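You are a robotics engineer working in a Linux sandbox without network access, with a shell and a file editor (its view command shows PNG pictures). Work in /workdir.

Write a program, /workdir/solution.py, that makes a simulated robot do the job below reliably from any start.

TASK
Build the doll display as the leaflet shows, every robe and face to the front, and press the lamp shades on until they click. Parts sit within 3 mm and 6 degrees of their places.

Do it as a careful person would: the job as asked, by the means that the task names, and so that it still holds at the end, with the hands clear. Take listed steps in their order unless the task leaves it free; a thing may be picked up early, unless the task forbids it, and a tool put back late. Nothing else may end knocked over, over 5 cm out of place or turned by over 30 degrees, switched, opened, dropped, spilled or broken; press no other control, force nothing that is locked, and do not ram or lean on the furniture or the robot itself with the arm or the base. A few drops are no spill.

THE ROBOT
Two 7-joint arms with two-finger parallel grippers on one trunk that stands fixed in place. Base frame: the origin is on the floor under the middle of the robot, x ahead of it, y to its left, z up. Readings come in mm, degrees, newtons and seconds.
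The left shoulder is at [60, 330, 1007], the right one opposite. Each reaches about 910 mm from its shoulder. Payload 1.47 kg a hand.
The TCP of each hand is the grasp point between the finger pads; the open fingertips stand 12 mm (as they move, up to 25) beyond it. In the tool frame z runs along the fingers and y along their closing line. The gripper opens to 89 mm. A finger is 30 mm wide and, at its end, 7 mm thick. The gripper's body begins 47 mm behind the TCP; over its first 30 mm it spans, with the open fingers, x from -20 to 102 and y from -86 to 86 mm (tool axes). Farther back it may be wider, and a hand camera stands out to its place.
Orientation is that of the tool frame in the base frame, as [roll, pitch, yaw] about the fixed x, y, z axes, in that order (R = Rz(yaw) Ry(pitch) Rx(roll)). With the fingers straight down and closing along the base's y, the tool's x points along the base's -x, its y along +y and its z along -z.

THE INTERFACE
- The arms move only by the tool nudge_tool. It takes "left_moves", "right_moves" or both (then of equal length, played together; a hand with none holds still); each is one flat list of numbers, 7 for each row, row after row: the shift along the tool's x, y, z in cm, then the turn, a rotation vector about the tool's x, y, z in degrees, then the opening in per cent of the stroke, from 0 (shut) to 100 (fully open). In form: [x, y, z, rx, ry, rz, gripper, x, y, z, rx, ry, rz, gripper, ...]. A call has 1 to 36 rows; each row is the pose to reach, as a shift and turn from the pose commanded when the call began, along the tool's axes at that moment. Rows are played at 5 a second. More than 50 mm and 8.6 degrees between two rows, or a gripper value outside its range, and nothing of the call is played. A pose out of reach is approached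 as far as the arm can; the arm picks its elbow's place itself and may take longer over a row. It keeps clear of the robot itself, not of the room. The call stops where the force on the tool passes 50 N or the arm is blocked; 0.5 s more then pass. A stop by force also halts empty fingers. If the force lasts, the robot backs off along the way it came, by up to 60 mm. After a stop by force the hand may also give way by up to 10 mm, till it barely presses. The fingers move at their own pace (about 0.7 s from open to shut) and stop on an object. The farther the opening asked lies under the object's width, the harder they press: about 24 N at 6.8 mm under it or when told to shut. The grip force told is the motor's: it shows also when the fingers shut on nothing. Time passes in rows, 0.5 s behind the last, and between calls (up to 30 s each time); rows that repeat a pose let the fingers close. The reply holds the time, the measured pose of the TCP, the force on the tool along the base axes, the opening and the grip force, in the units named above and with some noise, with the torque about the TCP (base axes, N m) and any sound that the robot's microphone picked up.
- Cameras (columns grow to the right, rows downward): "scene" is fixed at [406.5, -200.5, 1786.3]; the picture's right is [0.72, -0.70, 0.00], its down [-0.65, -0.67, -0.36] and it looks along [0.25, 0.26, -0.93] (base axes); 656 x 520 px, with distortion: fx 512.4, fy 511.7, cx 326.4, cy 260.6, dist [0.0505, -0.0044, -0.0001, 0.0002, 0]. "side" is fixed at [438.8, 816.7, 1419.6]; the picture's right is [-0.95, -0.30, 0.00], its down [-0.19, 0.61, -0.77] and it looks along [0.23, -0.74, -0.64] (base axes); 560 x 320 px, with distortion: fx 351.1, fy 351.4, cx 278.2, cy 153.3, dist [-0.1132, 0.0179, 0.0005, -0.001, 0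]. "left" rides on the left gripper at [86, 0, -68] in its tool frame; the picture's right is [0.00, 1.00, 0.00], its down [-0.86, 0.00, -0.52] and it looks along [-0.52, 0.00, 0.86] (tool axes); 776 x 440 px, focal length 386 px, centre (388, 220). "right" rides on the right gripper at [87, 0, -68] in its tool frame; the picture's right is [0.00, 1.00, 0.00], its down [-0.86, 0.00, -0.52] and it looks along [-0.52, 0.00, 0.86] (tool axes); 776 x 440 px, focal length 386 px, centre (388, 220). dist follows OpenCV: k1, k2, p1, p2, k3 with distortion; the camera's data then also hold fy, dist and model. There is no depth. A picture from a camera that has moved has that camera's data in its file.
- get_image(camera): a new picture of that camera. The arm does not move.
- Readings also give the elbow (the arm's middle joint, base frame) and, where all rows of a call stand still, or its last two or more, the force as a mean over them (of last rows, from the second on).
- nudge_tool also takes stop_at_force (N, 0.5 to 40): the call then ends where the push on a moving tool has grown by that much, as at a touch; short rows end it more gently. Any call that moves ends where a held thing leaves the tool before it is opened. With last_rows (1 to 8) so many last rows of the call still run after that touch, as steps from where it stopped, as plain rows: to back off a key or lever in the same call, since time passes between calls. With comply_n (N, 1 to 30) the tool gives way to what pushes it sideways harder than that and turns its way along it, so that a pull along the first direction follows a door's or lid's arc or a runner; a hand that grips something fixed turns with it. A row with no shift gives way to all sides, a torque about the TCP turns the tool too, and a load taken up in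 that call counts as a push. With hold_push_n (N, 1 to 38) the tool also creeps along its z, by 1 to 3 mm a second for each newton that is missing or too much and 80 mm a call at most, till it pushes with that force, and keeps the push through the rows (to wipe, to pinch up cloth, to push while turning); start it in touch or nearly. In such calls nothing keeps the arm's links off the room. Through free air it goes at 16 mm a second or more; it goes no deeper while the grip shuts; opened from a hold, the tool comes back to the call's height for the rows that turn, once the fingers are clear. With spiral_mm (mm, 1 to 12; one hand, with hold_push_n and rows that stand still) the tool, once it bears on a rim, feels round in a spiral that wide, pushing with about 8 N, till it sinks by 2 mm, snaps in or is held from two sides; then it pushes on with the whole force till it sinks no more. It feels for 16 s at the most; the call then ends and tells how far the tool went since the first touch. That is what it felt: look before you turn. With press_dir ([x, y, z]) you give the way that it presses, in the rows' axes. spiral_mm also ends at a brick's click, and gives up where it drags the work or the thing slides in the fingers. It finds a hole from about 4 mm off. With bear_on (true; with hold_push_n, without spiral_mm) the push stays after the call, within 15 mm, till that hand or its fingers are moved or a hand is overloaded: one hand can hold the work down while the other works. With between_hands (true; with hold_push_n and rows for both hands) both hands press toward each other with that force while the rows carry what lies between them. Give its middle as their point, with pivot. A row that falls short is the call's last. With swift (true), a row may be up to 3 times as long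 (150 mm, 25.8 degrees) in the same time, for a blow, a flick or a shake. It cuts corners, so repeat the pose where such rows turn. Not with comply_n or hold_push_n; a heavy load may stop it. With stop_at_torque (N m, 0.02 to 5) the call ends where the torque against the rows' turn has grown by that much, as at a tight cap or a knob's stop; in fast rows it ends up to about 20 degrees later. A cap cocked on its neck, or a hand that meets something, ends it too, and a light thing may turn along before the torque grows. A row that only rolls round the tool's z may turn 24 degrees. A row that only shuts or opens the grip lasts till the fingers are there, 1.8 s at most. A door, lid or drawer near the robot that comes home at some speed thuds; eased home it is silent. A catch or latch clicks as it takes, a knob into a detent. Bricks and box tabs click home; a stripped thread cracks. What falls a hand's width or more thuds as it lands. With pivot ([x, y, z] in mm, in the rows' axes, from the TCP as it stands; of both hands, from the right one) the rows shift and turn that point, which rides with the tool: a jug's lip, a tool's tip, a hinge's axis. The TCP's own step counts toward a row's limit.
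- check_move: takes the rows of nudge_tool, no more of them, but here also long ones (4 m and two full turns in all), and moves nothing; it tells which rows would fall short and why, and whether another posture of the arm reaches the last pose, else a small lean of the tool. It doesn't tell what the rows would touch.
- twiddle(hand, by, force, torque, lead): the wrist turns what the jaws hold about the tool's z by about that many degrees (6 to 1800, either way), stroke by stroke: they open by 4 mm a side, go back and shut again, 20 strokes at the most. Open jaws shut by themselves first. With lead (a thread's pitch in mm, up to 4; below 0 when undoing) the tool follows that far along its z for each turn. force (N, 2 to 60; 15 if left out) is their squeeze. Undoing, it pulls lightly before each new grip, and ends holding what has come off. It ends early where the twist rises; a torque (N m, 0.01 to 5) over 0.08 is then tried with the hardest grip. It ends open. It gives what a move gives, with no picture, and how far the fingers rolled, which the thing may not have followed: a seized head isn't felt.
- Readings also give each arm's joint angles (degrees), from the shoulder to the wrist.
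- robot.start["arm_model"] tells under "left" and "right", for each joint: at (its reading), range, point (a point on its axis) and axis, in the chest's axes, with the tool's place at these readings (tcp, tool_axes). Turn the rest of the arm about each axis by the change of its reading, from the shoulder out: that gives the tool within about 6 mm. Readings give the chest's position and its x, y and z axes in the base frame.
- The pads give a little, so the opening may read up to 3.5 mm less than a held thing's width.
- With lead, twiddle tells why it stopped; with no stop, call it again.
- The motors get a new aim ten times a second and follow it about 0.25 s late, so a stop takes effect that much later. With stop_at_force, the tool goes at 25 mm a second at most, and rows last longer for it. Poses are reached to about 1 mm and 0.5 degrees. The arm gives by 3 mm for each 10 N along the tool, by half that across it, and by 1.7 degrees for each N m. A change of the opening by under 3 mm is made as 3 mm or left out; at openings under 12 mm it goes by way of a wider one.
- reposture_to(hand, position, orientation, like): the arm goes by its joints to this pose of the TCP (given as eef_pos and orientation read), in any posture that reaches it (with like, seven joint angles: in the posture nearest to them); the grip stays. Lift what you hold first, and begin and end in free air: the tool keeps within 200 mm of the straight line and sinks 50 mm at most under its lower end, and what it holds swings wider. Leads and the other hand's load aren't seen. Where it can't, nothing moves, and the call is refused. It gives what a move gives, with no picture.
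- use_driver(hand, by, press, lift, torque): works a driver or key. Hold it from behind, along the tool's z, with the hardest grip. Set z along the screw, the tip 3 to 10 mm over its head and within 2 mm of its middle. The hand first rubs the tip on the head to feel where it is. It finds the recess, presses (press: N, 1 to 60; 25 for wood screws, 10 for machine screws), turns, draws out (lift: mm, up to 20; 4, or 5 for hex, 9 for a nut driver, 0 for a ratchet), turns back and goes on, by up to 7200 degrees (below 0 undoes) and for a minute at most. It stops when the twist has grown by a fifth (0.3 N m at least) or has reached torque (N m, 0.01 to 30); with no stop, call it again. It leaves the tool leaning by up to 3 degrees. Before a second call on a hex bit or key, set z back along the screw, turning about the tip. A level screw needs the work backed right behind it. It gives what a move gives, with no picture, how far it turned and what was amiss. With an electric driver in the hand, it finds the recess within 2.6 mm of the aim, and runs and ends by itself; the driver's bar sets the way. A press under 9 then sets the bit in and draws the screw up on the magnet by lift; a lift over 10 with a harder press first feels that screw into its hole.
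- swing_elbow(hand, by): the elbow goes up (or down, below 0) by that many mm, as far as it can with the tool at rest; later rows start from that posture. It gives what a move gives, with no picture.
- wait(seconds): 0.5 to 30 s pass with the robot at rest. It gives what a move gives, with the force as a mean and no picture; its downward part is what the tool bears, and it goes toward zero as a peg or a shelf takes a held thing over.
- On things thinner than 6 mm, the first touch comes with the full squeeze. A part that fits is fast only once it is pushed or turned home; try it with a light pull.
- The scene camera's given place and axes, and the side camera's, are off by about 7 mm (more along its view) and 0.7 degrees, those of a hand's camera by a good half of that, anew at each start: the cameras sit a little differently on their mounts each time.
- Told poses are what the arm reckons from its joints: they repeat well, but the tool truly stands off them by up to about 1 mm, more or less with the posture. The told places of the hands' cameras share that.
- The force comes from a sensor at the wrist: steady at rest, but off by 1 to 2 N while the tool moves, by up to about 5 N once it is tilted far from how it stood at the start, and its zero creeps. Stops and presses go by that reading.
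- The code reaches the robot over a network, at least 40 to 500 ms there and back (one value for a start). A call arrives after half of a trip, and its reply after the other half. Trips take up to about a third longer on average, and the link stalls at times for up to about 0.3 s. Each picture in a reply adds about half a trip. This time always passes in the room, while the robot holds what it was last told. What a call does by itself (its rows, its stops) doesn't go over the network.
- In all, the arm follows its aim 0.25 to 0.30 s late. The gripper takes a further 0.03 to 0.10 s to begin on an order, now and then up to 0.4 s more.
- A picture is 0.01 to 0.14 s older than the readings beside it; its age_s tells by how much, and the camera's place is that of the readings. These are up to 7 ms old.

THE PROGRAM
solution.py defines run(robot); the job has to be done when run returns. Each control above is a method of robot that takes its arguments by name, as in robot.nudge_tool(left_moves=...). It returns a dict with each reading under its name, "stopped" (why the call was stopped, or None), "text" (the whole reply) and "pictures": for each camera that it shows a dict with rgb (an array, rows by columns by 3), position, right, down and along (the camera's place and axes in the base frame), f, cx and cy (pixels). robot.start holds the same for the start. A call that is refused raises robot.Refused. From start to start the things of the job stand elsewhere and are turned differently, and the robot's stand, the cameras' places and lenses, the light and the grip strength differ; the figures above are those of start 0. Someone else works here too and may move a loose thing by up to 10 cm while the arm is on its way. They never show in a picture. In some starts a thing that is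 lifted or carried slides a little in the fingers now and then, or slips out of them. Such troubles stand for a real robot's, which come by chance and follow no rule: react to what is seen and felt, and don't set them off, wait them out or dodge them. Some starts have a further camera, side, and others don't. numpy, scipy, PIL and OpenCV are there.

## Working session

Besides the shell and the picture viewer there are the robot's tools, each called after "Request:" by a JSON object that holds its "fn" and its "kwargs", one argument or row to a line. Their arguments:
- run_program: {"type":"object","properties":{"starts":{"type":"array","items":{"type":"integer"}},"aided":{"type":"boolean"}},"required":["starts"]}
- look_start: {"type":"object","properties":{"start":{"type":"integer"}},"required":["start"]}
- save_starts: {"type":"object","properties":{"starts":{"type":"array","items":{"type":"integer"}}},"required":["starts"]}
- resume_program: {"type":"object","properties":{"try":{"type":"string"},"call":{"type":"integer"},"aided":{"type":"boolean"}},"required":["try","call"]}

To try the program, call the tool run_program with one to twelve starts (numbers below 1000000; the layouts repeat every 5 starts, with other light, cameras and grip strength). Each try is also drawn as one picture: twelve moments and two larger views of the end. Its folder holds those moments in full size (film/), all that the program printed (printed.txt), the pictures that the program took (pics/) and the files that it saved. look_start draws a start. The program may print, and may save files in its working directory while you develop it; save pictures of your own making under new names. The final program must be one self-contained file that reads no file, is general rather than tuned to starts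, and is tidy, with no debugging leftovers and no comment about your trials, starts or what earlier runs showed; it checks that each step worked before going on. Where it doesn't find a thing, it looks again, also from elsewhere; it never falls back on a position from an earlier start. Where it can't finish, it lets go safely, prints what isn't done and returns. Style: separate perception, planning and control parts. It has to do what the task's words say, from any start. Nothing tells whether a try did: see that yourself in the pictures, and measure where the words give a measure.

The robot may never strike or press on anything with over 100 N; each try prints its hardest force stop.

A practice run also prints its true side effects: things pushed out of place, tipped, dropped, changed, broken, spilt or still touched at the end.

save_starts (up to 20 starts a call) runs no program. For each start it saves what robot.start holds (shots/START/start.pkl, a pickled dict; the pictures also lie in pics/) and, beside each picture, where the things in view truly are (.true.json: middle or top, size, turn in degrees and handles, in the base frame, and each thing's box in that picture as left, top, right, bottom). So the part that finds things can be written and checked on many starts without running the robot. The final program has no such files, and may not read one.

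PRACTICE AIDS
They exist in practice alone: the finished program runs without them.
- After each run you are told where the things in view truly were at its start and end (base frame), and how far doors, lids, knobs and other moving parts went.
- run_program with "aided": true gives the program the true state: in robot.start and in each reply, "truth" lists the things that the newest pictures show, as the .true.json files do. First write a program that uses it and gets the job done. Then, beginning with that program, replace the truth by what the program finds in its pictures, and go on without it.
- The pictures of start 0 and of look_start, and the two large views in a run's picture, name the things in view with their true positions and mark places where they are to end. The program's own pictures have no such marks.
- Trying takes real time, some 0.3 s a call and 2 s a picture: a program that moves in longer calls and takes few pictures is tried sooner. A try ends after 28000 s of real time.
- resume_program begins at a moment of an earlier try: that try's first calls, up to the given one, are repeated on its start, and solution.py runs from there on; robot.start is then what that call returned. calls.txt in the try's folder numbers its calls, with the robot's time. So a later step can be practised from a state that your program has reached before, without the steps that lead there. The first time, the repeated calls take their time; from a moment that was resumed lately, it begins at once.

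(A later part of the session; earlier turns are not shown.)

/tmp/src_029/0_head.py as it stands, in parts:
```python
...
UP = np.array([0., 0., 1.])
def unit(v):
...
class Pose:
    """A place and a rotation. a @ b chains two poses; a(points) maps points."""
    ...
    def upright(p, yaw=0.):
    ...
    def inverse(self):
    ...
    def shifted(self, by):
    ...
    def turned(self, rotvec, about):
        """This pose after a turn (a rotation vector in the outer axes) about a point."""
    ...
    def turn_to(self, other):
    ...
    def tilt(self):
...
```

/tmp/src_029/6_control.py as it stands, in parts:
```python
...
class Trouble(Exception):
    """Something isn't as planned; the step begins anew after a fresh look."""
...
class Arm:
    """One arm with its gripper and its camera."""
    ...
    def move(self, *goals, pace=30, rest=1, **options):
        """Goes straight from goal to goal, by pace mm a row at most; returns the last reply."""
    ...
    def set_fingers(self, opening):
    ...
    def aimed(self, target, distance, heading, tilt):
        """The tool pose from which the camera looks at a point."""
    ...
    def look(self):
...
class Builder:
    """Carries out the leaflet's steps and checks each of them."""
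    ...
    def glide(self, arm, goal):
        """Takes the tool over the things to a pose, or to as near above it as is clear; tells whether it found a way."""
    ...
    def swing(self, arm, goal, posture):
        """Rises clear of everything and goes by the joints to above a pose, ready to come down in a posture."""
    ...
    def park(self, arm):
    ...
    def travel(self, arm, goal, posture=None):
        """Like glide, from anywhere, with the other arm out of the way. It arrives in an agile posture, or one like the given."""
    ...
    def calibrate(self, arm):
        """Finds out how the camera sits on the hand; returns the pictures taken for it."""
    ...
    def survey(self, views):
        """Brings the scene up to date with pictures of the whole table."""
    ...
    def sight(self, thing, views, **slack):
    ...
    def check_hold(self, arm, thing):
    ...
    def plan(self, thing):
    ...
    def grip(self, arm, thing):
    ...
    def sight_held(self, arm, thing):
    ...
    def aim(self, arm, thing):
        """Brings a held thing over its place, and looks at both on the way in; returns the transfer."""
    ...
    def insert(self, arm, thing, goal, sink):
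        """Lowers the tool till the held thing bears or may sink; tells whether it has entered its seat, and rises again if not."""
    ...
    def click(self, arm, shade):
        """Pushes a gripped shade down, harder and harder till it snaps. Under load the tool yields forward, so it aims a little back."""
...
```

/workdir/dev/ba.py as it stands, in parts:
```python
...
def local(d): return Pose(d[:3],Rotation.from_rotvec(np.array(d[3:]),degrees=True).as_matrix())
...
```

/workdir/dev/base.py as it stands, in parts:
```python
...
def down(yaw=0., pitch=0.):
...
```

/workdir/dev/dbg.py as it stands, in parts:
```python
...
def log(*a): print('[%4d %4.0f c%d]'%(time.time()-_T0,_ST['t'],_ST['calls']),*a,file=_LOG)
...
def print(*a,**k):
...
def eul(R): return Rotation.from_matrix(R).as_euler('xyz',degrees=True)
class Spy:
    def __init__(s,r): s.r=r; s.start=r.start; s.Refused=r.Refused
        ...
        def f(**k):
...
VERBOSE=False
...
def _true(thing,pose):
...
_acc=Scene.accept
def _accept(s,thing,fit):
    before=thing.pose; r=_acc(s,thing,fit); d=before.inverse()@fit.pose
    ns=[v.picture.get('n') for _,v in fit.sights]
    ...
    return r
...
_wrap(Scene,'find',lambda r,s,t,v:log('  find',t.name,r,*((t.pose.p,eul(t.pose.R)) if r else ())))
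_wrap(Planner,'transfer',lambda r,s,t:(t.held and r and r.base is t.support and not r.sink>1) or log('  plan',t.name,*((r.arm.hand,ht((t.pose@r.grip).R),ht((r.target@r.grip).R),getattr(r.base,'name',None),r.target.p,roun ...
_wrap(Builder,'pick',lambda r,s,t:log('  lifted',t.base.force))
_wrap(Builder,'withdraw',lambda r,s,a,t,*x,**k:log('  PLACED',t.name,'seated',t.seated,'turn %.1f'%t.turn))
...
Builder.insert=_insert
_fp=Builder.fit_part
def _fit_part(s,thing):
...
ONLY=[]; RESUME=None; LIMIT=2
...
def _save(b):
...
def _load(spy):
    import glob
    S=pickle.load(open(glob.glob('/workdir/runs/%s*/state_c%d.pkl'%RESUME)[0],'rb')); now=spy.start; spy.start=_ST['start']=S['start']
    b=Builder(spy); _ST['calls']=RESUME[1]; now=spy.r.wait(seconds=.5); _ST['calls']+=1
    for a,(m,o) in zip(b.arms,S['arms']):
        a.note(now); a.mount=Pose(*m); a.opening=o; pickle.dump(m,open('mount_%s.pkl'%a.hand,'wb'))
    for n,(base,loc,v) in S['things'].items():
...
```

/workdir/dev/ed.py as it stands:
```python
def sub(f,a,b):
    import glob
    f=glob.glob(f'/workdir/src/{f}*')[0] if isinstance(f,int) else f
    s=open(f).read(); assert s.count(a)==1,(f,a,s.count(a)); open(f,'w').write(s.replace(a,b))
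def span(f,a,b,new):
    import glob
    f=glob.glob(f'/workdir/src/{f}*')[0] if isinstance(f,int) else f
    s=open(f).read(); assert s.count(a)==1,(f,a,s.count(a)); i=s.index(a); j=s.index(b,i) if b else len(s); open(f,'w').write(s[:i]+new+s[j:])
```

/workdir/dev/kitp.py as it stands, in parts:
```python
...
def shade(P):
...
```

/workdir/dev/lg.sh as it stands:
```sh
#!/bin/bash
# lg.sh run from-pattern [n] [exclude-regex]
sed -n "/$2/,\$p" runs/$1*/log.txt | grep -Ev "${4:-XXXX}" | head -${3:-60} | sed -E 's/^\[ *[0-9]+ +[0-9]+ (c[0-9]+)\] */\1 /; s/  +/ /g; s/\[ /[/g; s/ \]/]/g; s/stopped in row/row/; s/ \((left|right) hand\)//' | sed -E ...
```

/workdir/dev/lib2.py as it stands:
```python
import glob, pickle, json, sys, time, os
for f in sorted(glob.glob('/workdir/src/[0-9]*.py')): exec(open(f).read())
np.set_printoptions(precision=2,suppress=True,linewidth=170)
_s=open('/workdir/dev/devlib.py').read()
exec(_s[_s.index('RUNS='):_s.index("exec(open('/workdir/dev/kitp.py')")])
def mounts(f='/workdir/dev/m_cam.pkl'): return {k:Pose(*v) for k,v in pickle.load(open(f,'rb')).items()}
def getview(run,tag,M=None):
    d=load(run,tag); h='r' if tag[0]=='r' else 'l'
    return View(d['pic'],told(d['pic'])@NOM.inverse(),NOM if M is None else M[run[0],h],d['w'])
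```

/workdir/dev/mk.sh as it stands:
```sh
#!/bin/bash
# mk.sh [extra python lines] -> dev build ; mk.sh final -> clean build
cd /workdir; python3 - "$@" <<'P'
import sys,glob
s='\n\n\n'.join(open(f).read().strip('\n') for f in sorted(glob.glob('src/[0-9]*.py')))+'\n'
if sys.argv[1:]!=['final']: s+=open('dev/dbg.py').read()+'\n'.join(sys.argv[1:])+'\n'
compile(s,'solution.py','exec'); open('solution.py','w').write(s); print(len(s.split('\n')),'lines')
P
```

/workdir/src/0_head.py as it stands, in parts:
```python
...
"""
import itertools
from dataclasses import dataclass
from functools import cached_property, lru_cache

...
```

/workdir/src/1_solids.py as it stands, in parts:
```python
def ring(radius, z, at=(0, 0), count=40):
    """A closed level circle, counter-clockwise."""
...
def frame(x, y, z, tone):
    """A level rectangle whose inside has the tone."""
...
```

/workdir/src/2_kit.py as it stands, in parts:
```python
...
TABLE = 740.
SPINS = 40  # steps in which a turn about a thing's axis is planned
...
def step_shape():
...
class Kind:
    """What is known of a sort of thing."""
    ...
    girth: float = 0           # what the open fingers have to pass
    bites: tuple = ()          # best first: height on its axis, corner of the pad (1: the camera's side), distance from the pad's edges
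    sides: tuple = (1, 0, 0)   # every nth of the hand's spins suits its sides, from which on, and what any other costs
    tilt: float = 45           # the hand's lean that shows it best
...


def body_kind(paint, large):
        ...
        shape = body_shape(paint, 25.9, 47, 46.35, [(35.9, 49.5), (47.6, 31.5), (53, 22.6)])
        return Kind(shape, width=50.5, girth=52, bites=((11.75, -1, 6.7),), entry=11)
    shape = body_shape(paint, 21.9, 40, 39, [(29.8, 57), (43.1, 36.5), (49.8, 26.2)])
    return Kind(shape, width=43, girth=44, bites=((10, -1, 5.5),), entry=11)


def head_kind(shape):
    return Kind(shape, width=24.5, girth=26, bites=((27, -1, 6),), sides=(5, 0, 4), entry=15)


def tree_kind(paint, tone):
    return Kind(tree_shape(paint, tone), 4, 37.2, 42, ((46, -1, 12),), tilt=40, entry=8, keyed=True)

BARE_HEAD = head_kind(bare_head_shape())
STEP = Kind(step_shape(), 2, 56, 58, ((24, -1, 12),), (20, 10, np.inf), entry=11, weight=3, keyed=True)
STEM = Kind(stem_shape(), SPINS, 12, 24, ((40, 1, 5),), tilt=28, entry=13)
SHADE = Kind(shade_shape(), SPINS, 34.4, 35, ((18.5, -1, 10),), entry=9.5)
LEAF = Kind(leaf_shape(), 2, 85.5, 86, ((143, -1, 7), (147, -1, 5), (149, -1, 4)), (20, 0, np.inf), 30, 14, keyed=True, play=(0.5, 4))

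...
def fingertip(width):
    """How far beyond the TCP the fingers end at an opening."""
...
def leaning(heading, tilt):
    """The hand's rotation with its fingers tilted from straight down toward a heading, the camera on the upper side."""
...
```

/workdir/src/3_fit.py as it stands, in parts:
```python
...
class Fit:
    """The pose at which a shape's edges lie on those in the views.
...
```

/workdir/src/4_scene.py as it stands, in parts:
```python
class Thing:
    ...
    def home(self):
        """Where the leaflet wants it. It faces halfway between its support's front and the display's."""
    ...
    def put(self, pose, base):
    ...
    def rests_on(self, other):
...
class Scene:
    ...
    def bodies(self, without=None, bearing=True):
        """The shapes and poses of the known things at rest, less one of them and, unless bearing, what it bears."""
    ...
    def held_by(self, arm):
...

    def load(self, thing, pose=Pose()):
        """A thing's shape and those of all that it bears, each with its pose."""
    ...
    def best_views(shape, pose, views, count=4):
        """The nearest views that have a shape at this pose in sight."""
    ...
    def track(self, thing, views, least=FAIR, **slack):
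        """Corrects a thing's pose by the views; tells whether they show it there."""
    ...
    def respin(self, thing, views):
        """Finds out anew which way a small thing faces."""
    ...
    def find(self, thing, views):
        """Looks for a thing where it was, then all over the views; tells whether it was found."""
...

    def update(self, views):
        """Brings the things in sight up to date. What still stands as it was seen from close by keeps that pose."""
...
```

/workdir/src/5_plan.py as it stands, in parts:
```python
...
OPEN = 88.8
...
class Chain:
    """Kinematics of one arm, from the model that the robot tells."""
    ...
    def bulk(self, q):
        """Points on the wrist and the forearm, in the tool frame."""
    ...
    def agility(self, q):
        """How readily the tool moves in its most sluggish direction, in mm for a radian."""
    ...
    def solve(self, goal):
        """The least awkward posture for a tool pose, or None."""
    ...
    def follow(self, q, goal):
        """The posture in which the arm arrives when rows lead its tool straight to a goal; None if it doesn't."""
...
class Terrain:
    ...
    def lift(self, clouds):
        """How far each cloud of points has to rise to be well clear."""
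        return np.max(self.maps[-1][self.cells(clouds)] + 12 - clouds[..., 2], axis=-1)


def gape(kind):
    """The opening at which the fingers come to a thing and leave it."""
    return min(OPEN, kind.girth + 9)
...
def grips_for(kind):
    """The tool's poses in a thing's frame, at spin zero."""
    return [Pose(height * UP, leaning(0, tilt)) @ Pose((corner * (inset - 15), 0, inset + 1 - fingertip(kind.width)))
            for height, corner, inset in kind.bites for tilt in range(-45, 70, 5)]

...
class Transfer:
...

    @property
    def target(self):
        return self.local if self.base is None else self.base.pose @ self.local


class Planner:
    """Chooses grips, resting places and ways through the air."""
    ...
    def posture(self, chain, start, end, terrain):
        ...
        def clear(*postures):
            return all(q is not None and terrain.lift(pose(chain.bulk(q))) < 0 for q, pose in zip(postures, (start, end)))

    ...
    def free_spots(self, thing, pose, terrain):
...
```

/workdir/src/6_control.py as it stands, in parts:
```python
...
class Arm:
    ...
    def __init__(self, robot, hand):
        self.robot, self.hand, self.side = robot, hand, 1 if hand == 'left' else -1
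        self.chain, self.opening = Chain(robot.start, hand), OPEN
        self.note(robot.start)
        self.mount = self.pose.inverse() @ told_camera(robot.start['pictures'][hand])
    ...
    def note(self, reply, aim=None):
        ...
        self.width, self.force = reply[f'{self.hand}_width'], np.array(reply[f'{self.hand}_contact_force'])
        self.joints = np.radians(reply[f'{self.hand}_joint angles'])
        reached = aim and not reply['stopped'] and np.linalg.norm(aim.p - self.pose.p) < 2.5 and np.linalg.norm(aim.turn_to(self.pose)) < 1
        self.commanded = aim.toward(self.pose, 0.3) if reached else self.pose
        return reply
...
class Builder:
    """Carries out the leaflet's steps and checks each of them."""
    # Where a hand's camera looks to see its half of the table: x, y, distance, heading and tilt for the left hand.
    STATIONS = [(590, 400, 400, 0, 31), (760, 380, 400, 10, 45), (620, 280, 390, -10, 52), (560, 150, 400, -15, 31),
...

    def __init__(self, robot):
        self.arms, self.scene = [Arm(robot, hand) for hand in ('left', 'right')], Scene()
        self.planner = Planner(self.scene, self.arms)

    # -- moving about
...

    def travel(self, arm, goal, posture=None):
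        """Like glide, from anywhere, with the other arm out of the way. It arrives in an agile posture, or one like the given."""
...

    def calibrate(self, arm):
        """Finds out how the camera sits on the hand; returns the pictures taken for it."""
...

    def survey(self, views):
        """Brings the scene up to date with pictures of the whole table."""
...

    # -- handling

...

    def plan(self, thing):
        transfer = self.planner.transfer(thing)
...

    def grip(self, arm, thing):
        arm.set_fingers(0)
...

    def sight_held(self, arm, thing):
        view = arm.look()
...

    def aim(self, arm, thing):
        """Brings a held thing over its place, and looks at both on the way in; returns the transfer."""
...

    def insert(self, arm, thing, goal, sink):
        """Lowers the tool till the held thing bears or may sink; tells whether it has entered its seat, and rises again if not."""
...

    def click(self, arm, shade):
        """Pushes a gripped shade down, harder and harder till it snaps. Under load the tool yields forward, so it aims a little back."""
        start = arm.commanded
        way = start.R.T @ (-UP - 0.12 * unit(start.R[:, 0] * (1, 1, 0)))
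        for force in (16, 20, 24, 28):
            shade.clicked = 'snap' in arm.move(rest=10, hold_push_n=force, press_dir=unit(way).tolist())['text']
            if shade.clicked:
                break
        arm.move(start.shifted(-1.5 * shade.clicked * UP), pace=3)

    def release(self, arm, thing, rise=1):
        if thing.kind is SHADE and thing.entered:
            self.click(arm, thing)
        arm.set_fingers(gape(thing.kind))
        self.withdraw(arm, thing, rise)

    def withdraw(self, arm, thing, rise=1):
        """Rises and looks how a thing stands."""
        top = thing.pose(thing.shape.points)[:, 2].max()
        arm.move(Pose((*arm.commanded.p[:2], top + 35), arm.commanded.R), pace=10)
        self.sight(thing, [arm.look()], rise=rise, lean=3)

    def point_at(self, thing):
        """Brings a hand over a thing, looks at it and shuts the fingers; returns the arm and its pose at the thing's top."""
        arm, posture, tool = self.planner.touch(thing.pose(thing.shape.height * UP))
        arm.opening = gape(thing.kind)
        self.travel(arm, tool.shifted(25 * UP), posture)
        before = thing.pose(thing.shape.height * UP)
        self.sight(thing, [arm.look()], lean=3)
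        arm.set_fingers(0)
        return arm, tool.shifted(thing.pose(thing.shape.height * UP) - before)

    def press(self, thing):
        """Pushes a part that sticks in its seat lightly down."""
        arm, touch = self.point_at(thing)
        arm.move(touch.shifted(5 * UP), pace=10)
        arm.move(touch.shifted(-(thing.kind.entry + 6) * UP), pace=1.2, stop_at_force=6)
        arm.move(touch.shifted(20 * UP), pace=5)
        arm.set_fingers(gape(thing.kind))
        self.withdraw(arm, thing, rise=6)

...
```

```bash
cd /workdir && cat > /tmp/e.py <<'E'
exec(open('/workdir/dev/ed.py').read())
sub(5,"q is not None and terrain.lift(pose(chain.bulk(q))) < 0 for","q is not None and terrain.admits(pose(chain.bulk(q))) for")
sub(5,'''+ 12 - clouds[..., 2], axis=-1)
''','''+ 12 - clouds[..., 2], axis=-1)

    def admits(self, cloud):
        return self.lift(cloud) < 6
''')
sub(5,'''    return [Pose(height * UP, leaning(0, tilt)) @ Pose((corner * (inset - 15), 0, inset + 1 - fingertip(kind.width)))
            for height, corner, inset in kind.bites for tilt in range(-45, 70, 5)]''',
'''    return [Pose((-near, 0, height), leaning(0, tilt)) @ Pose((corner * (inset - 15), 0, inset + 1 - fingertip(kind.width)))
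            for height, near, corner, inset in kind.bites for tilt in range(-45, 70, 5)]''')
sub(2,"    bites: tuple = ()          # best first: height on its axis, corner of the pad (1: the camera's side), distance from the pad's edges\n",
"    bites: tuple = ()          # best first: height, offset toward the hand, pad's corner (1: the camera's), distance from its edges\n")
sub(2,"((11.75, -1, 6.7),)","((11.75, 0, -1, 6.7),)")
sub(2,"((10, -1, 5.5),)","((10, 0, -1, 5.5),)")
sub(2,"((27, -1, 6),)","((27, 0, -1, 6),)")
sub(2,"((46, -1, 12),)","((46, 0, -1, 12),)")
sub(2,"((24, -1, 12),)","((24, 0, -1, 12), (24, 22, -1, 12))")
sub(2,"((40, 1, 5),)","((40, 0, 1, 5),)")
sub(2,"((18.5, -1, 10),)","((18.5, 0, -1, 10),)")
sub(2,"((143, -1, 7), (147, -1, 5), (149, -1, 4)), (20, 0, np.inf), 30, 14, keyed=True, play=(0.5, 4))","((143, 0, -1, 7), (147, 0, -1, 5), (149, 0, -1, 4)), (20, 0, np.inf), 30, 14,\n            keyed=True, play=(0.5, 4))")
sub(2,"STEP = Kind(step_shape(), 2, 56, 58,","STEP = Kind(step_shape(), 2, 56, 58,")

# ---------------- control
sub(6,'''        self.chain, self.opening = Chain(robot.start, hand), OPEN
''','''        self.chain, self.opening, self.snapped = Chain(robot.start, hand), OPEN, False
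''')
sub(6,'''        self.joints = np.radians(reply[f'{self.hand}_joint angles'])
''','''        self.joints = np.radians(reply[f'{self.hand}_joint angles'])
        self.snapped |= 'snap' in reply['text']
''')
span(6,"    # Where a hand's camera looks to see its half","    def __init__(self, robot):\n        self.arms",'''    # Where the left hand's camera looks to see its half of the table: x, y, distance, heading and tilt.
    STATIONS = [(590, 400, 400, 0, 31), (760, 380, 400, 10, 45), (620, 280, 390, -10, 52), (560, 150, 400, -15, 31),
                (720, 40, 360, -65, 35), (740, 100, 380, 5, 55)]
    # The same for a look at the display, with a point in the dais's frame.
    CLOSE_UPS = [((0, 70, 60), 260, -25, 60), ((0, -10, 60), 260, 0, 62), ((0, -70, 60), 260, 10, 60), ((50, 0, 120), 220, -10, 40)]
    PROBES = np.r_[np.zeros((2, 3)), ring(1.2, 0, count=4)[:-1], ring(2.2, 0, count=6)[:-1]]

''')
sub(6,'''        self.planner = Planner(self.scene, self.arms)
''','''        self.planner, self.attempts, self.searches = Planner(self.scene, self.arms), Counter(), 0
''')
sub(0,"import itertools\n","import itertools\nfrom collections import Counter\n")
span(6,"    def travel(","    def calibrate(",'''    def travel(self, arm, goal, posture=None, below=0):
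        """Like glide, from anywhere, with the other arm out of the way.

        It arrives in an agile posture, or one like the given, in which the forearm has room to go so much below the goal.
        """
        self.park(self.arms[1 - self.arms.index(arm)])
        chain, terrain = arm.chain, Terrain(self.scene.bodies())
        arrival, wanted = chain.follow(arm.joints, goal), chain.follow(posture, goal)
        if wanted is None:
            wanted = chain.solve(goal)
        suits = arrival is not None
        if suits and wanted is not None and np.abs(arrival - wanted).max() > 0.05:
            alike = np.abs(arrival - wanted).max() < 0.25 or (posture is None and chain.agility(arrival) > 0.5 * chain.agility(wanted))
            suits = alike and terrain.admits(goal(chain.bulk(arrival)) - below * UP)
        if not (suits and self.glide(arm, goal)):
            self.swing(arm, goal, wanted)
            if not self.glide(arm, goal):
                raise Trouble('the hand found no way')

    # -- looking round

    def visit(self, arm, stations):
        """Pictures from those of the tool poses that the hand can get to."""
        arm.opening, views = OPEN, []
        for station in stations:
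            with suppress(Trouble):
                self.travel(arm, station, arm.chain.solve(station))
                arm.move()
                views.append(arm.look())
        return views

    def tour(self, arm):
        """Pictures of a hand's half of the table; each new search takes them from somewhere else."""
        shift, turn = (((0, 0), 0), ((30, 50), 25), ((-20, -50), -20))[self.searches % 3]
        return self.visit(arm, [arm.aimed(np.r_[(np.add(place, shift)) * (1, arm.side), TABLE], distance, (heading + turn) * arm.side, tilt)
                                for *place, distance, heading, tilt in self.STATIONS])

''')
sub(0,"from collections import Counter\n","from collections import Counter\nfrom contextlib import suppress\n")
span(6,"    def survey(self, views):","    # -- handling",'''    def inspect(self):
        """Looks the display over. What bears something and has no front can't have shifted by itself."""
        arm, dais = self.arms[0], self.scene.dais
        views = self.visit(arm, [arm.aimed(dais.pose(point), *way) for point, *way in self.CLOSE_UPS])
        for thing in [dais] + [part for part in self.scene.parts if part.kind.symmetry == 1 or len(self.scene.load(part)) == 1]:
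            if not self.scene.confirm(thing, views) and not self.scene.find(thing, views):
                thing.seated = False

''')
span(4,"    def update(self, views):",None,'''    def confirm(self, thing, views):
        """Tells whether a thing clearly still stands where it stood. Its pose changes no more than the views demand."""
        views = self.best_views(thing.shape, thing.pose, views) if thing.seated else []
        if views:
            self.respin(thing, views[:3])
        return bool(views) and self.track(thing, views, self.SURE, reach=2.)

    def update(self, views):
        """Brings all things in sight up to date."""
        for thing in self.things.values():
            if not thing.root.held and not self.confirm(thing, views):
                self.find(thing, views)
''')
span(6,"    def plan(self, thing):","    def grip(",'''    def plan(self, thing, aside=False):
        transfer = self.planner.transfer(thing, aside)
        if transfer is None:
            raise Trouble('no grip suits it')
        return transfer

    def hover(self, thing):
        """Brings a hand over a thing, ready to take it, and looks at it from there; returns the transfer."""
        kind, transfer = thing.kind, self.plan(thing)
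        for _ in range(3):
            arm, before = transfer.arm, thing.pose
            goal = before @ transfer.grip
            arm.opening, below = gape(kind), thing.top + 35 - goal.p[2]
            self.travel(arm, goal.shifted(below * UP), transfer.posture, below)
            views = [arm.look()]
            self.scene.respin(thing, views)
            self.sight(thing, views)
            if np.linalg.norm(thing.pose.p - before.p) < 4 and (kind.symmetry == SPINS or np.linalg.norm(before.turn_to(thing.pose)) < 8):
                return transfer
            transfer = self.plan(thing)
        raise Trouble("it can't be made out")

''')
span(6,"    def grip(","    def sight_held(",'''    def grip(self, thing, transfer):
        """Brings the open fingers down round a thing, centres them on it and shuts them."""
        arm, goal = transfer.arm, thing.pose @ transfer.grip
        arm.move(goal.shifted((thing.top + 28 - goal.p[2]) * UP))
        arm.move(goal, pace=5, stop_at_force=3)
        if arm.pose.p[2] > goal.p[2] + 2.5:
            raise Trouble('the fingers met something')
        self.sight(thing, [arm.look()], reach=1.5, rise=0.3)
        arm.move(thing.pose @ transfer.grip, rest=3)
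        arm.snapped, unloaded = False, arm.force[2]
        arm.set_fingers(0)
        self.check_hold(arm, thing)
        return unloaded

    def pick(self, thing, transfer):
        """Grips a thing, rights it so that it doesn't bind in its seat, and lifts it. The weight tells if the seat comes along."""
        arm, unloaded = transfer.arm, self.grip(thing, transfer)
        base, pose = thing.base, thing.pose
        righted = arm.commanded.turned((pose.tilt < 10) * np.degrees(np.cross(pose.R[:, 2], UP)), pose(thing.kind.entry / 2 * UP))
        thing.put(pose, arm)
        reply = arm.move(righted, righted.shifted((thing.kind.entry + 8) * UP), pace=4, rest=3, stop_at_force=15)
        self.check_hold(arm, thing)
        if base and (reply['stopped'] or unloaded - arm.force[2] > sum(part.kind.weight for part in self.scene.stack(thing)) + 0.7):
            arm.move(righted, pace=2, stop_at_force=5)
            arm.set_fingers(gape(thing.kind))
            thing.put(pose, base)
            raise Trouble("it didn't come free")
        thing.clicked = False

''')
sub(4,'''    @property
    def root(self):''','''    @property
    def top(self):
        return self.pose(self.shape.points)[:, 2].max()

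    @property
    def root(self):''')
sub(4,"    def load(self, thing, pose=Pose()):",'''    def stack(self, thing):
        """A thing and all that it bears."""
        return [other for other in self.things.values() if other is thing or (other.known and other.rests_on(thing))]

    def load(self, thing, pose=Pose()):''')
sub(6,"len(self.scene.load(part)) == 1]","len(self.scene.stack(part)) == 1]")
span(6,"    def aim(self, arm, thing):","    def insert(",'''    def aim(self, arm, thing, aside):
        """Brings a held thing over its place, and looks at both on the way in; returns the transfer."""
        transfer, views = self.plan(thing, aside), []
        for back in (40, 0):
            below = thing.kind.entry - transfer.sink + 6
            goal = (transfer.target @ thing.local.inverse()).shifted(below * UP)
            self.travel(arm, goal.shifted(-back * unit(goal.R[:, 0] * (1, 1, 0))), below=below)
            if not back:
                arm.move(goal, pace=5, stop_at_force=3)
            views.append(self.sight_held(arm, thing))
            if transfer.base:
                self.sight(transfer.base, views)
            transfer = self.plan(thing, aside)
        return transfer

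    def place(self, thing, aside=False):
        """Carries a held thing to its place, or aside, and sets it down. Where it meets a rim, it tries again close by."""
        arm = thing.base
        self.sight_held(arm, thing)
        for offset in self.PROBES:
            transfer = self.aim(arm, thing, aside)
            if self.insert(arm, thing, (transfer.target @ thing.local.inverse()).shifted(offset), transfer.sink):
                break
        else:
            raise Trouble("it didn't go in")
        self.check_hold(arm, thing)
        thing.put(thing.pose.shifted(-transfer.sink * UP), transfer.base)
        self.release(arm, thing)

''')
span(6,"    def click(",None,'''    def click(self, arm, shade):
        """Pushes a gripped shade down, harder and harder till it snaps. Under load the tool yields forward, so it aims a little back."""
        start = arm.commanded
        way = start.R.T @ (-UP - 0.12 * unit(start.R[:, 0] * (1, 1, 0)))
        for force in (16, 20, 24, 28):
            if not arm.snapped:
                arm.move(rest=10, hold_push_n=force, press_dir=unit(way).tolist())
        shade.clicked |= arm.snapped
        arm.move(start.shifted(-1.5 * arm.snapped * UP), pace=3)

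    def release(self, arm, thing):
        if thing.kind is SHADE and thing.entered:
            self.click(arm, thing)
        self.withdraw(arm, thing)

    def withdraw(self, arm, thing, rise=1):
        """Opens the fingers, rises and looks how a thing stands. A leaf's neighbours may have been brushed, too."""
        arm.set_fingers(gape(thing.kind))
        arm.move(Pose((*arm.commanded.p[:2], thing.top + 35), arm.commanded.R), pace=10)
        views = [arm.look()]
        self.sight(thing, views, rise=rise, lean=3)
        for other in self.scene.parts:
            if other.kind is thing.kind is LEAF and other.entered and 0 < np.linalg.norm(other.pose.p - thing.pose.p) < 100:
                self.scene.track(other, views)

    def press(self, thing):
        """Sets the shut fingers lightly on a part that sticks or leans in its seat, and draws its top over its foot."""
        crest = thing.shape.height * UP
        arm, posture, touch = self.planner.touch(thing.pose(crest))
        arm.opening, before = gape(thing.kind), thing.pose(crest)
        self.travel(arm, touch.shifted(25 * UP), posture, 25)
        self.sight(thing, [arm.look()], lean=3)
        if self.in_place(thing):
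            return
        touch, overhang = touch.shifted(thing.pose(crest) - before), thing.pose.R @ crest * (1, 1, 0)
        arm.set_fingers(0)
        arm.move(touch.shifted(10 * UP), pace=10)
        arm.move(touch.shifted(-(thing.kind.entry + 6) * UP), pace=1, stop_at_force=4)
        pressed = arm.pose.shifted(-2 * UP)
        arm.move(pressed, pressed.shifted(-overhang), pace=1, rest=3)
        arm.move(arm.commanded.shifted(8 * UP), pace=1)
        arm.move(arm.commanded.shifted(15 * UP), pace=10)
        thing.put(Pose.upright(thing.home.p, thing.pose.yaw), thing.base)
        self.withdraw(arm, thing)

    def put_down(self, arm, thing):
        """Lowers a held thing, as it hangs, onto a free spot of the table till it bears, and lets go."""
        spots = self.planner.free_spots(thing, thing.pose, Terrain(self.scene.bodies()))
        goals = [spot @ thing.local.inverse() for spot in spots]
        goal = next((goal for goal in goals if arm.chain.solve(goal) is not None), arm.pose.shifted(-400 * UP))
        with suppress(Trouble):
            self.travel(arm, goal.shifted(30 * UP))
        arm.move(Pose((*arm.commanded.p[:2], goal.p[2] - 30), arm.commanded.R), pace=2, stop_at_force=5)
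        thing.put(thing.pose, None)
        self.withdraw(arm, thing)

    # -- the job

    @staticmethod
    def in_place(thing):
        fast = thing.clicked or thing.kind is not SHADE
        return thing.entered and thing.seated and fast and abs(thing.turn) < 3 and thing.pose.tilt < 1.3

    def next_part(self):
        """The first part that isn't in its place. One that is in its seat and just doesn't get any better is passed over."""
        return next((thing for thing in self.scene.parts
                     if not self.in_place(thing) and not (thing.entered and self.attempts[thing] >= 6)), None)

    def advance(self, thing):
        """Does what a part needs next."""
        if not thing.known:
            raise Trouble("it wasn't seen")
        if thing.held:
            return self.place(thing) if self.attempts[thing] % 3 else self.set_aside(thing)
        if thing.entered and thing.kind is not SHADE and (not thing.seated or thing.pose.tilt > 1.3):
            return self.press(thing)
        transfer = self.hover(thing)
        if self.in_place(thing):
            return
        if thing.entered and thing.kind is SHADE:
            self.grip(thing, transfer)
            return self.release(transfer.arm, thing)
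        self.pick(thing, transfer)
        self.place(thing)

    def set_aside(self, thing):
        """Frees the hand of a part: upright in its holder or on the table if that can be done, else as it hangs."""
        with suppress(Trouble):
            self.place(thing, aside=True)
        if thing.held:
            self.put_down(thing.base, thing)

    def recover(self):
        """Takes the hands clear and looks at everything anew."""
        for arm in self.arms:
            held = self.scene.held_by(arm)
            if held and abs(arm.width - held.kind.width) > 4:
                held.put(held.pose, None)
            if not self.scene.held_by(arm):
                arm.set_fingers(min(OPEN, arm.width + 8) if arm.opening == 0 else arm.opening)
                arm.move(arm.commanded.shifted(np.clip(TABLE + 130 - arm.pose.p[2], 0, 60) * UP), pace=5, stop_at_force=8)
        self.scene.update([view for arm in self.arms if not self.scene.held_by(arm) for view in self.tour(arm)])
        self.searches += 1

    def begin(self):
        self.scene.update([view for arm in self.arms for view in self.calibrate(arm)])

    def assemble(self):
        """Works through the leaflet; tells whether it got to the end."""
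        while thing := self.next_part():
            if self.attempts[thing] >= 10:
                return False
            self.attempts[thing] += 1
            try:
                self.advance(thing)
            except Trouble as trouble:
                print(f'{thing.name}: {trouble}')
                self.recover()
        return True

    def build(self):
        self.begin()
        for _ in range(3):
            if not self.assemble():
                break
            self.inspect()
            if not self.next_part():
                break
        for thing in self.scene.parts:
            if thing.held:
                with suppress(Trouble):
                    self.set_aside(thing)
            if not self.in_place(thing):
                print(f'Not done: {thing.name}')
        for arm in self.arms:
            with suppress(Trouble):
                self.park(arm)


def run(robot):
    Builder(robot).build()
''')
# ---------------- dev hooks
D='/workdir/dev/dbg.py'
sub(D,"def _accept(s,thing,fit):\n    before=thing.pose; r=_acc(s,thing,fit)","def _accept(s,thing,fit,*a):\n    before=thing.pose; r=_acc(s,thing,fit,*a)")
sub(D,"lambda r,s,t:(t.held and r","lambda r,s,t,*a:(t.held and r")
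sub(D,"lambda r,s,t:log('  lifted'","lambda r,s,t,tr:log('  lifted'")
span(D,"_fp=Builder.fit_part","ONLY=[]",'''_fp=Builder.advance
def _advance(s,thing):
    log('=====',thing.name,s.attempts[thing]); _save(s); return _fp(s,thing)
Builder.advance=_advance
_np=Builder.next_part
def _next(s):
    if not ONLY: return _np(s)
    return next((t for t in s.scene.parts if any(o in t.name for o in ONLY) and not s.in_place(t) and not (t.entered and s.attempts[t]>=6)),None)
Builder.next_part=_next
_insp=Builder.inspect
def _inspect(s):
    log('===== inspect'); _save(s); return _insp(s)
Builder.inspect=_inspect
''')
E
python3 /tmp/e.py && dev/mk.sh && OMP_NUM_THREADS=1 python3 dev/u2.py 01234 > /tmp/u2.txt; grep -c . /tmp/u2.txt; grep -E "NONE|None|block|rack|step  " /tmp/u2.txt; python3 -c "
import pickle;s=pickle.load(open('/workdir/shots/0/start.pkl','rb'));print('text' in s, 'snap' in s['text'], s['stopped'])"; for s in 31 32 34; do grep "=====" runs/029_start$s/log.txt | grep -E "leaf|pink body" | cut -c1-50; done
```

```text
1852 lines
100
0 step              l (-80, 35) (-92, 35) room 5 5 stretch 419 623 ag 87 53 z33 dais 0.7s
1 step              l (83, 35) (-88, 35) room 5 5 stretch 578 627 ag 82 50 z33 dais 0.6s
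2 step              l (-91, 35) (-91, 35) room 4 5 stretch 474 639 ag 108 34 z33 dais 0.5s
3 step              l (-90, 35) (-92, 35) room 4 5 stretch 469 635 ag 100 39 z33 dais 0.6s
4 step              l (85, 35) (-85, 35) room 5 5 stretch 575 621 ag 83 56 z33 dais 0.7s
True False None
[ 517  462 c317] ===== right leaf
[ 578  523 c356] ===== left leaf
[ 624  565 c381] ===== middle leaf
[ 673  624 c419] ===== pink body
[ 503  432 c281] ===== right leaf
[ 552  475 c307] ===== left leaf
[ 593  517 c332] ===== middle leaf
[ 699  627 c418] ===== pink body
[ 510  485 c290] ===== right leaf
[ 630  635 c376] ===== left leaf
[ 735  747 c441] ===== middle leaf
```

```bash
cd /workdir && cat > /tmp/e.py <<'E'
exec(open('/workdir/dev/ed.py').read())
sub(6,'''        if not thing.known:
            raise Trouble("it wasn't seen")
''','''        for other in self.scene.parts:
            if other.held and other is not thing:
                self.set_aside(other)
        if not thing.known:
            raise Trouble("it wasn't seen")
''')
D='/workdir/dev/dbg.py'
sub(D,"    import glob\n","""    import glob
    global RESUME
    if isinstance(RESUME,list): RESUME=min(RESUME,key=lambda r:abs(float(open('/workdir/runs/%s/calls.txt'%r[0]).read().split('\\n')[r[1]-1].split()[1])-spy.start['time']))
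""")
E
python3 /tmp/e.py && dev/mk.sh "RESUME=[('029_start31',317),('029_start32',281)]" "ONLY=['leaf']" "def MAIN(b): b.assemble(); b.scene.parts=b.scene.parts[:12]; b.inspect(); b.assemble()"; head -3 runs/029_start31/calls.txt
```

```text
1859 lines
1 3.7 s reposture_to
2 3.9 s check_move
3 7.2 s reposture_to
```

Request:
{"fn": "resume_program", "kwargs": {
  "try": "029_start31",
  "call": 317,
  "aided": true
}}

```text
start 31: the program ran to its end; ended at 655 s after 129 calls; force stops 0; side effects: none; picture: runs/030_start31/film.png
truly, at the start (base frame, mm): black dais middle [729.0, 48.0, 755.0], turned -88.0 degrees; red step middle [563.0, 41.0, 765.0], turned -97.0 degrees; gold screen leaf middle [702.0, 354.0, 823.0], turned 4.0 degrees; gold screen leaf middle [705.0, 309.0, 823.0], turned 4.0 degrees; gold screen leaf middle [709.0, 256.0, 823.0], turned 4.0 degrees; blue doll body middle [822.0, -155.0, 763.0], turned -72.0 degrees; tall-hatted doll head middle [694.0, -243.0, 779.0], turned -94.0 degrees; purple doll body middle [614.0, -245.0, 763.0], turned -119.0 degrees; crowned doll head middle [691.0, -187.0, 773.0], turned -76.0 degrees; pink doll body middle [814.0, -265.0, 760.0], turned -77.0 degrees; bare doll head middle [748.0, -268.0, 771.0], turned -103.0 degrees; yellow doll body middle [558.0, -162.0, 760.0], turned -117.0 degrees; bare doll head middle [741.0, -156.0, 771.0], turned -67.0 degrees; green doll body middle [624.0, -327.0, 760.0], turned -97.0 degrees; bare doll head middle [745.0, -212.0, 771.0], turned -85.0 degrees; black lamp stem middle [568.0, 281.0, 785.0], turned -109.0 degrees
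truly, at the end (base frame, mm): black dais middle [729.0, 49.0, 755.0], turned -88.0 degrees; red step middle [755.0, 51.0, 785.0], turned -88.0 degrees; gold screen leaf middle [794.0, 142.0, 823.0], turned 92.0 degrees; gold screen leaf middle [798.0, 52.0, 823.0], turned 92.0 degrees; gold screen leaf middle [801.0, -38.0, 823.0], turned 92.0 degrees; blue doll body middle [754.0, 92.0, 823.0], turned -88.0 degrees; tall-hatted doll head middle [754.0, 93.0, 863.0], turned -89.0 degrees; purple doll body middle [757.0, 9.0, 823.0], turned -87.0 degrees; crowned doll head middle [757.0, 8.0, 856.0], turned -88.0 degrees; pink doll body middle [814.0, -265.0, 760.0], turned -77.0 degrees; bare doll head middle [748.0, -268.0, 771.0], turned -103.0 degrees; yellow doll body middle [558.0, -162.0, 760.0], turned -117.0 degrees; bare doll head middle [741.0, -156.0, 771.0], turned -67.0 degrees; green doll body middle [624.0, -327.0, 760.0], turned -97.0 degrees; bare doll head middle [744.0, -212.0, 771.0], turned -85.0 degrees; black lamp stem middle [751.0, 161.0, 823.0], turned -142.0 degrees
```

```bash
cd /workdir && cat runs/030_start31/printed.txt; W=175 dev/lg.sh 030_start31 "===== " 120 "fit dais|held|look|insert|lifted|fingers"
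```

```text
c318 ===== right leaf 1
c318 plan right leaf left (-86,42) (2,45) dais [801. -37.7 746.] -177.8 grip [-1.7 0. 152.6] [180. -45. 180.]
c325 fit right leaf [1] OK 0.98/254 d [0.1 0. -0.] [0.3 -3. -0.] at [708.6 260.5 746.] [0.4 -6. 94.2] TRUE d[0.2 0.6] foot 746 yaw 94 tilt 6
c328 fit right leaf [2] OK 0.93/432 d [-0. 0.1 0.] [-0. 0.1 0.1] at [708.5 260.5 746.] [0.4 -6. 94.3] TRUE d[0.3 0.5] foot 746 yaw 94 tilt 6
c341 nudge l 26 {'saf': 6} [801.8 -38.4 899.2] F [0.3 0.2 1.3] w86.0 row 22: FORCE
c344 fit right leaf [6] OK 0.74/243 d [0. -0.2 -0.] [-0.1 -0.1 -0.6] at [801.6 -39. 745.8] [0.2 0.2 -178.4] TRUE d[-0.4 0.8] foot 746 yaw -178 tilt 0
c344 PLACED right leaf seated True turn -0.6
c344 ===== left leaf 1
c344 plan left leaf left (-86,33) (2,30) dais [794.7 140.8 746.] -177.8 grip [-4.1 0. 151.9] [180. -30. 180.]
c350 fit left leaf [7] OK 0.99/351 d [0.1 0.4 -0.] [-0. 0.7 -0.1] at [702. 350.4 746.] [0.1 3.6 94.2] TRUE d[0.1 -0.3] foot 746 yaw 94 tilt 4
c353 fit left leaf [8] OK 0.84/422 d [0.1 -0.2 0.] [-0. 0. -0.] at [702.1 350.1 746.] [0.1 3.6 94.2] TRUE d[0. -0.1] foot 746 yaw 94 tilt 4
c366 nudge l 26 {'saf': 6} [797.9 141.7 897.5] F [0.7 -0.1 1.] w86.0 row 21: FORCE
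c369 fit left leaf [12] OK 0.84/284 d [0.8 -1.5 0.2] [0.5 -2. 0.1] at [795. 139.9 746.3] [0.6 -1.9 -177.7] TRUE d[-0.6 1.2] foot 746 yaw -178 tilt 3
c369 PLACED left leaf seated True turn 0.1
c369 ===== left leaf 2
c375 fit left leaf [13] OK 0.98/232 d [-0. 0.1 -0.] [-0.2 -0.1 -0.2] at [794.9 140. 746.] [-0.8 1.8 2.1] TRUE d[-0.4 0.9] foot 746 yaw -178 tilt 3
c378 nudge l 32 {'saf': 4} [793.2 141.8 928.9] F [0.2 -0.1 1.3] w0.0 row 15: FORCE
c384 fit left leaf [14] OK 0.98/228 d [0.5 0. -0.] [-0.7 2. 0.] at [795.4 140. 746.] [-0.7 2. 2.1] TRUE d[-1.1 1.] foot 746 yaw -178 tilt 3
c384 PLACED left leaf seated True turn -0.0
c384 ===== left leaf 3
c387 fit left leaf [15] OK 1.00/236 d [-0. 0. 0.] [-0.1 0. -0.1] at [795.4 140. 746.] [-0.8 2. 2.1] TRUE d[-1.1 0.8] foot 746 yaw -178 tilt 3
c390 nudge l 31 {'saf': 4} [794.5 142.2 928.8] F [0.2 -0.1 1.3] w0.0 row 14: FORCE
c396 fit left leaf [16] OK 0.93/288 d [-0.3 0. -0.] [-0.8 -0.6 0.1] at [795.1 140. 746.] [-0.8 -0.6 2.2] TRUE d[-0.2 1.] foot 746 yaw -178 tilt 0
c396 PLACED left leaf seated True turn -0.0
c396 ===== middle leaf 1
c396 plan middle leaf left (-86,33) (2,35) dais [798.8 50.1 753.] -177.8 grip [-5.2 0. 162.] [180. -30. 180.]
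c402 fit middle leaf [17] OK 0.97/343 d [-0.2 0. 0.1] [-0. 0.9 -0.1] at [705.3 305.3 746.1] [0.1 3.9 94.2] TRUE d[-0.1 -0.6] foot 746 yaw 94 tilt 4
c405 fit middle leaf [18] OK 0.96/438 d [0. -0.1 0.] [-0. -0. 0.1] at [705.3 305.2 746.] [0.1 3.9 94.3] TRUE d[-0. -0.5] foot 746 yaw 94 tilt 4
c409 plan middle leaf left (-86,30) (2,34) dais [798.8 50.1 753.] -177.8 grip [-4.8 0. 162.2] [180. -29.9 179.9]
c412 plan middle leaf left (2,34) (2,34) dais [797.2 51.6 753.] -177.8 grip [-4.9 0. 162.3] [180. -29.9 179.9]
c416 plan middle leaf left (2,34) (2,34) dais [797.9 51.7 753.] -177.8 grip [-4.8 0. 162.3] [180. -29.9 180.]
c418 nudge l 11 {'saf': 6} [791.1 51.2 915.4] F [0.5 0. 0.2] w86.0 
c421 fit middle leaf [22] OK 0.95/315 d [0. -0.2 0.] [0.3 -3.9 -0.1] at [797.9 51.6 746.2] [0.2 0.2 -177.8] TRUE d[0.4 0.2] foot 746 yaw -178 tilt 0
c421 fit right leaf [22] OK 0.90/285 d [-0.1 -0.3 0.] [0. -0.1 0.5] at [801.2 -38.7 746.] [-0.1 -0.2 2.1] TRUE d[0.1 0.5] foot 746 yaw -178 tilt 0
c421 fit left leaf [22] OK 0.88/270 d [-0.3 -0.2 0.] [0. 0.4 0.] at [794.1 141. 746.] [-0.8 -0.2 2.2] TRUE d[0.3 -0.] foot 746 yaw -178 tilt 0
c421 PLACED middle leaf seated True turn -0.0
c421 ===== inspect
c446 fit blue body [26, 24, 23, 25] OK 0.93/397 d [0.1 0.1 1.3] [-0. 0. -0.1] at [753.8 92.3 801.3] [-0. 0. 1.7] TRUE d[0.2 -0.3] foot 800 yaw 2 tilt 0
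c446 fit purple body [25, 24, 26, 23] OK 0.96/394 d [-0.4 0.2 1.3] [0. 0. 0.1] at [756.6 8.6 801.3] [0. 0. 2.1] TRUE d[0.4 0.4] foot 800 yaw 3 tilt 0
c446 fit hatted head [26, 23, 24, 25] OK 0.86/336 d [0.1 -0. -0.1] [0. 0. -0.1] at [753.6 92.5 830.9] [0. 0. 1.6] TRUE d[0.4 0.5] foot 831 yaw 1 tilt 0
c446 fit crowned head [26, 25, 24, 23] OK 0.98/330 d [-0.1 -0.1 -0.2] [0. 0. -0.1] at [756.6 8.5 830.8] [0. 0. 2.1] TRUE d[0.4 -0.5] foot 831 yaw 2 tilt 0
c446 fit left shade [23, 26, 24, 25] OK 0.86/358 d [0.5 -0. -0.8] [0. -0. -0.] at [751.3 160.3 849.2] [0. -0. 2.1] 
c446 fit right shade [25, 26, 24, 23] OK 0.94/398 d [-0.6 0.9 -0.8] [-0. -0. -0.] at [759.2 -58.6 849.2] [-0. -0. 2.] 
c446 fit right leaf [26, 25, 24, 23] OK 0.98/774 d [-0. -1.7 -0.7] [0. 0.4 0.1] at [800.3 -38.6 745.3] [-0.1 0.2 2.1] TRUE d[0.4 0.5] foot 746 yaw -178 tilt 0
c446 fit left leaf [26, 23, 24, 25] OK 0.93/811 d [-0. 0.1 -0.3] [0.7 0.2 -0.] at [793.4 141.3 745.7] [-0. 0. 2.1] TRUE d[0.6 0.6] foot 746 yaw -178 tilt 0
c446 fit middle leaf [26, 24, 25, 23] OK 0.99/802 d [0.5 -0. -0.7] [0. 0.3 -0.] at [797.3 51.4 745.3] [-0.1 0.1 2.1] TRUE d[0.5 0.4] foot 746 yaw -178 tilt 0
c446 END
```

```bash
cd /workdir && cat > /tmp/main.py <<'E'
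RESUME=('030_start31',369); VERBOSE=True
def MAIN(b):
    t=b.scene.things['left leaf']; arm=b.arms[0]; old=Arm.move
    def move(a,*g,**k):
        r=old(a,*g,**k)
        if a.opening==0:
            v=a.look(); f=Fit(t.shape,t.pose,[v],[.5,.5,.5,.2,4,.5],b.scene.bodies(t),t.pose.R,(0,0,0)); log('   leaf top',f.pose((0,0,155)),eul(f.pose.R),'%.2f'%f.score,_true(t,f.pose))
        return r
    Arm.move=move
    b.press(t)
E
dev/mk.sh "$(cat /tmp/main.py)"; sed -n 367,371p runs/030_start31/calls.txt; ls runs/030_start31/state*
```

```text
1866 lines
367 547.1 s nudge_tool
368 548.8 s nudge_tool
369 548.9 s get_image
370 549.4 s check_move
371 550.8 s nudge_tool
runs/030_start31/state_c318.pkl
runs/030_start31/state_c344.pkl
runs/030_start31/state_c369.pkl
runs/030_start31/state_c384.pkl
runs/030_start31/state_c396.pkl
runs/030_start31/state_c421.pkl
```

Request:
{"fn": "resume_program", "kwargs": {
  "try": "030_start31",
  "call": 369,
  "aided": true
}}

```text
start 31: the program ran to its end; ended at 574 s after 22 calls; force stops 0; side effects: none; picture: runs/031_start31/film.png
truly, at the start (base frame, mm): black dais middle [729.0, 48.0, 755.0], turned -88.0 degrees; red step middle [563.0, 41.0, 765.0], turned -97.0 degrees; gold screen leaf middle [702.0, 354.0, 823.0], turned 4.0 degrees; gold screen leaf middle [705.0, 309.0, 823.0], turned 4.0 degrees; gold screen leaf middle [709.0, 256.0, 823.0], turned 4.0 degrees; blue doll body middle [822.0, -155.0, 763.0], turned -72.0 degrees; tall-hatted doll head middle [694.0, -243.0, 779.0], turned -94.0 degrees; purple doll body middle [614.0, -245.0, 763.0], turned -119.0 degrees; crowned doll head middle [691.0, -187.0, 773.0], turned -76.0 degrees; pink doll body middle [814.0, -265.0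, 760.0], turned -77.0 degrees; bare doll head middle [748.0, -268.0, 771.0], turned -103.0 degrees; yellow doll body middle [558.0, -162.0, 760.0], turned -117.0 degrees; bare doll head middle [741.0, -156.0, 771.0], turned -67.0 degrees; green doll body middle [624.0, -327.0, 760.0], turned -97.0 degrees; bare doll head middle [745.0, -212.0, 771.0], turned -85.0 degrees; black lamp stem middle [568.0, 281.0, 785.0], turned -109.0 degrees
truly, at the end (base frame, mm): black dais middle [729.0, 49.0, 755.0], turned -88.0 degrees; red step middle [755.0, 51.0, 785.0], turned -88.0 degrees; gold screen leaf middle [794.0, 142.0, 823.0], turned 92.0 degrees; gold screen leaf middle [705.0, 310.0, 823.0], turned 4.0 degrees; gold screen leaf middle [801.0, -38.0, 823.0], turned 92.0 degrees; blue doll body middle [754.0, 92.0, 823.0], turned -88.0 degrees; tall-hatted doll head middle [754.0, 93.0, 863.0], turned -89.0 degrees; purple doll body middle [757.0, 9.0, 823.0], turned -87.0 degrees; crowned doll head middle [757.0, 8.0, 856.0], turned -88.0 degrees; pink doll body middle [814.0, -265.0, 760.0], turned -77.0 degrees; bare doll head middle [748.0, -268.0, 771.0], turned -103.0 degrees; yellow doll body middle [558.0, -162.0, 760.0], turned -117.0 degrees; bare doll head middle [741.0, -156.0, 771.0], turned -67.0 degrees; green doll body middle [624.0, -327.0, 760.0], turned -97.0 degrees; bare doll head middle [744.0, -212.0, 771.0], turned -85.0 degrees; black lamp stem middle [751.0, 161.0, 823.0], turned -142.0 degrees
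```

```bash
cd /workdir && cat runs/031_start31/printed.txt; W=175 dev/lg.sh 031_start31 "c3" 120 "look|fingers"
```

```text
c372 nudge l 4 {} [797.4 141.5 990.] F [0.2 0. 0.5] [11 39 7 68 -19 44 28] w88.8 
c373 repo [792.8 141.7 989.8] [35 34 -24 88 -5 16 27] [35 34 -24 88 -6 16 27]
c375 nudge l 4 {} [793.2 141.4 953.2] F [0.3 -0.1 0.4] [35 37 -24 90 -6 12 29] w88.8 
c376 fit left leaf [1] OK 0.99/235 d [-0. 0. -0.] [-0.1 -0.1 -0.1] at [794.9 139.9 746.] [-0.7 1.8 2.2] TRUE d[-0.4 1.] foot 746 yaw -178 tilt 3
c377 nudge l 3 {} [793.3 141.5 953.5] F [0.3 -0.1 0.3] [35 37 -24 90 -6 12 29] w0.0 
c378 leaf top [800. 142.1 900.8] [-0.7 2.1 2.3] 0.97 TRUE d[-0.2 1.] foot 746 yaw -178 tilt 3
c379 nudge l 3 {} [793. 141.8 937.8] F [0.3 0. 0.6] [35 38 -25 91 -6 10 29] w0.0 
c380 leaf top [800.6 142.3 900.8] [-0.7 2.1 2.4] 0.84 TRUE d[-0.8 0.8] foot 746 yaw -178 tilt 3
c381 nudge l 31 {'saf': 4} [793.5 141.6 928.9] F [0.2 0.1 1.3] [35 39 -25 91 -6 8 30] w0.0 row 14: FORCE
c382 leaf top [801.1 142.3 900.8] [-0.7 2.3 2.1] 0.99 TRUE d[-1. 0.8] foot 746 yaw -178 tilt 3
c383 nudge l 12 {} [788.6 140. 929.5] F [0.2 1. 3.6] [36 39 -25 92 -6 9 30] w0.0 
c384 leaf top [795.5 140.6 901.1] [-0.5 0.3 2.2] 0.92 TRUE d[-0. 1.] foot 746 yaw -178 tilt 1
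c385 nudge l 10 {} [787.4 139.7 934.5] F [0.2 -0.1 0.1] [36 38 -25 92 -6 10 30] w0.0 
c386 leaf top [793.2 142.2 900.9] [-0.8 -0.5 2.2] 0.92 TRUE d[0.1 0.9] foot 746 yaw -178 tilt 0
c387 nudge l 3 {} [788. 139.6 950.2] F [0.1 0. 0.3] [36 36 -25 91 -6 11 29] w0.0 
c388 leaf top [793.7 142.2 900.9] [-0.8 -0.4 2.9] 0.78 TRUE d[-0.3 0.8] foot 746 yaw -178 tilt 0
c389 nudge l 3 {} [788. 139.7 949.9] F [0.2 0. 0.3] [36 37 -25 91 -6 11 29] w88.8 
c390 nudge l 3 {} [788.1 139.4 936.1] F [0.2 0. 0.4] [36 38 -25 92 -6 10 30] w88.8 
c391 fit left leaf [8] OK 0.78/237 d [-0.7 0.3 -0.] [-0.7 0. -0.] at [794.2 140.2 746.] [-0.7 0. 2.2] TRUE d[-0.2 0.9] foot 746 yaw -178 tilt 0
c391 PLACED left leaf seated True turn 0.0
c391 END
```

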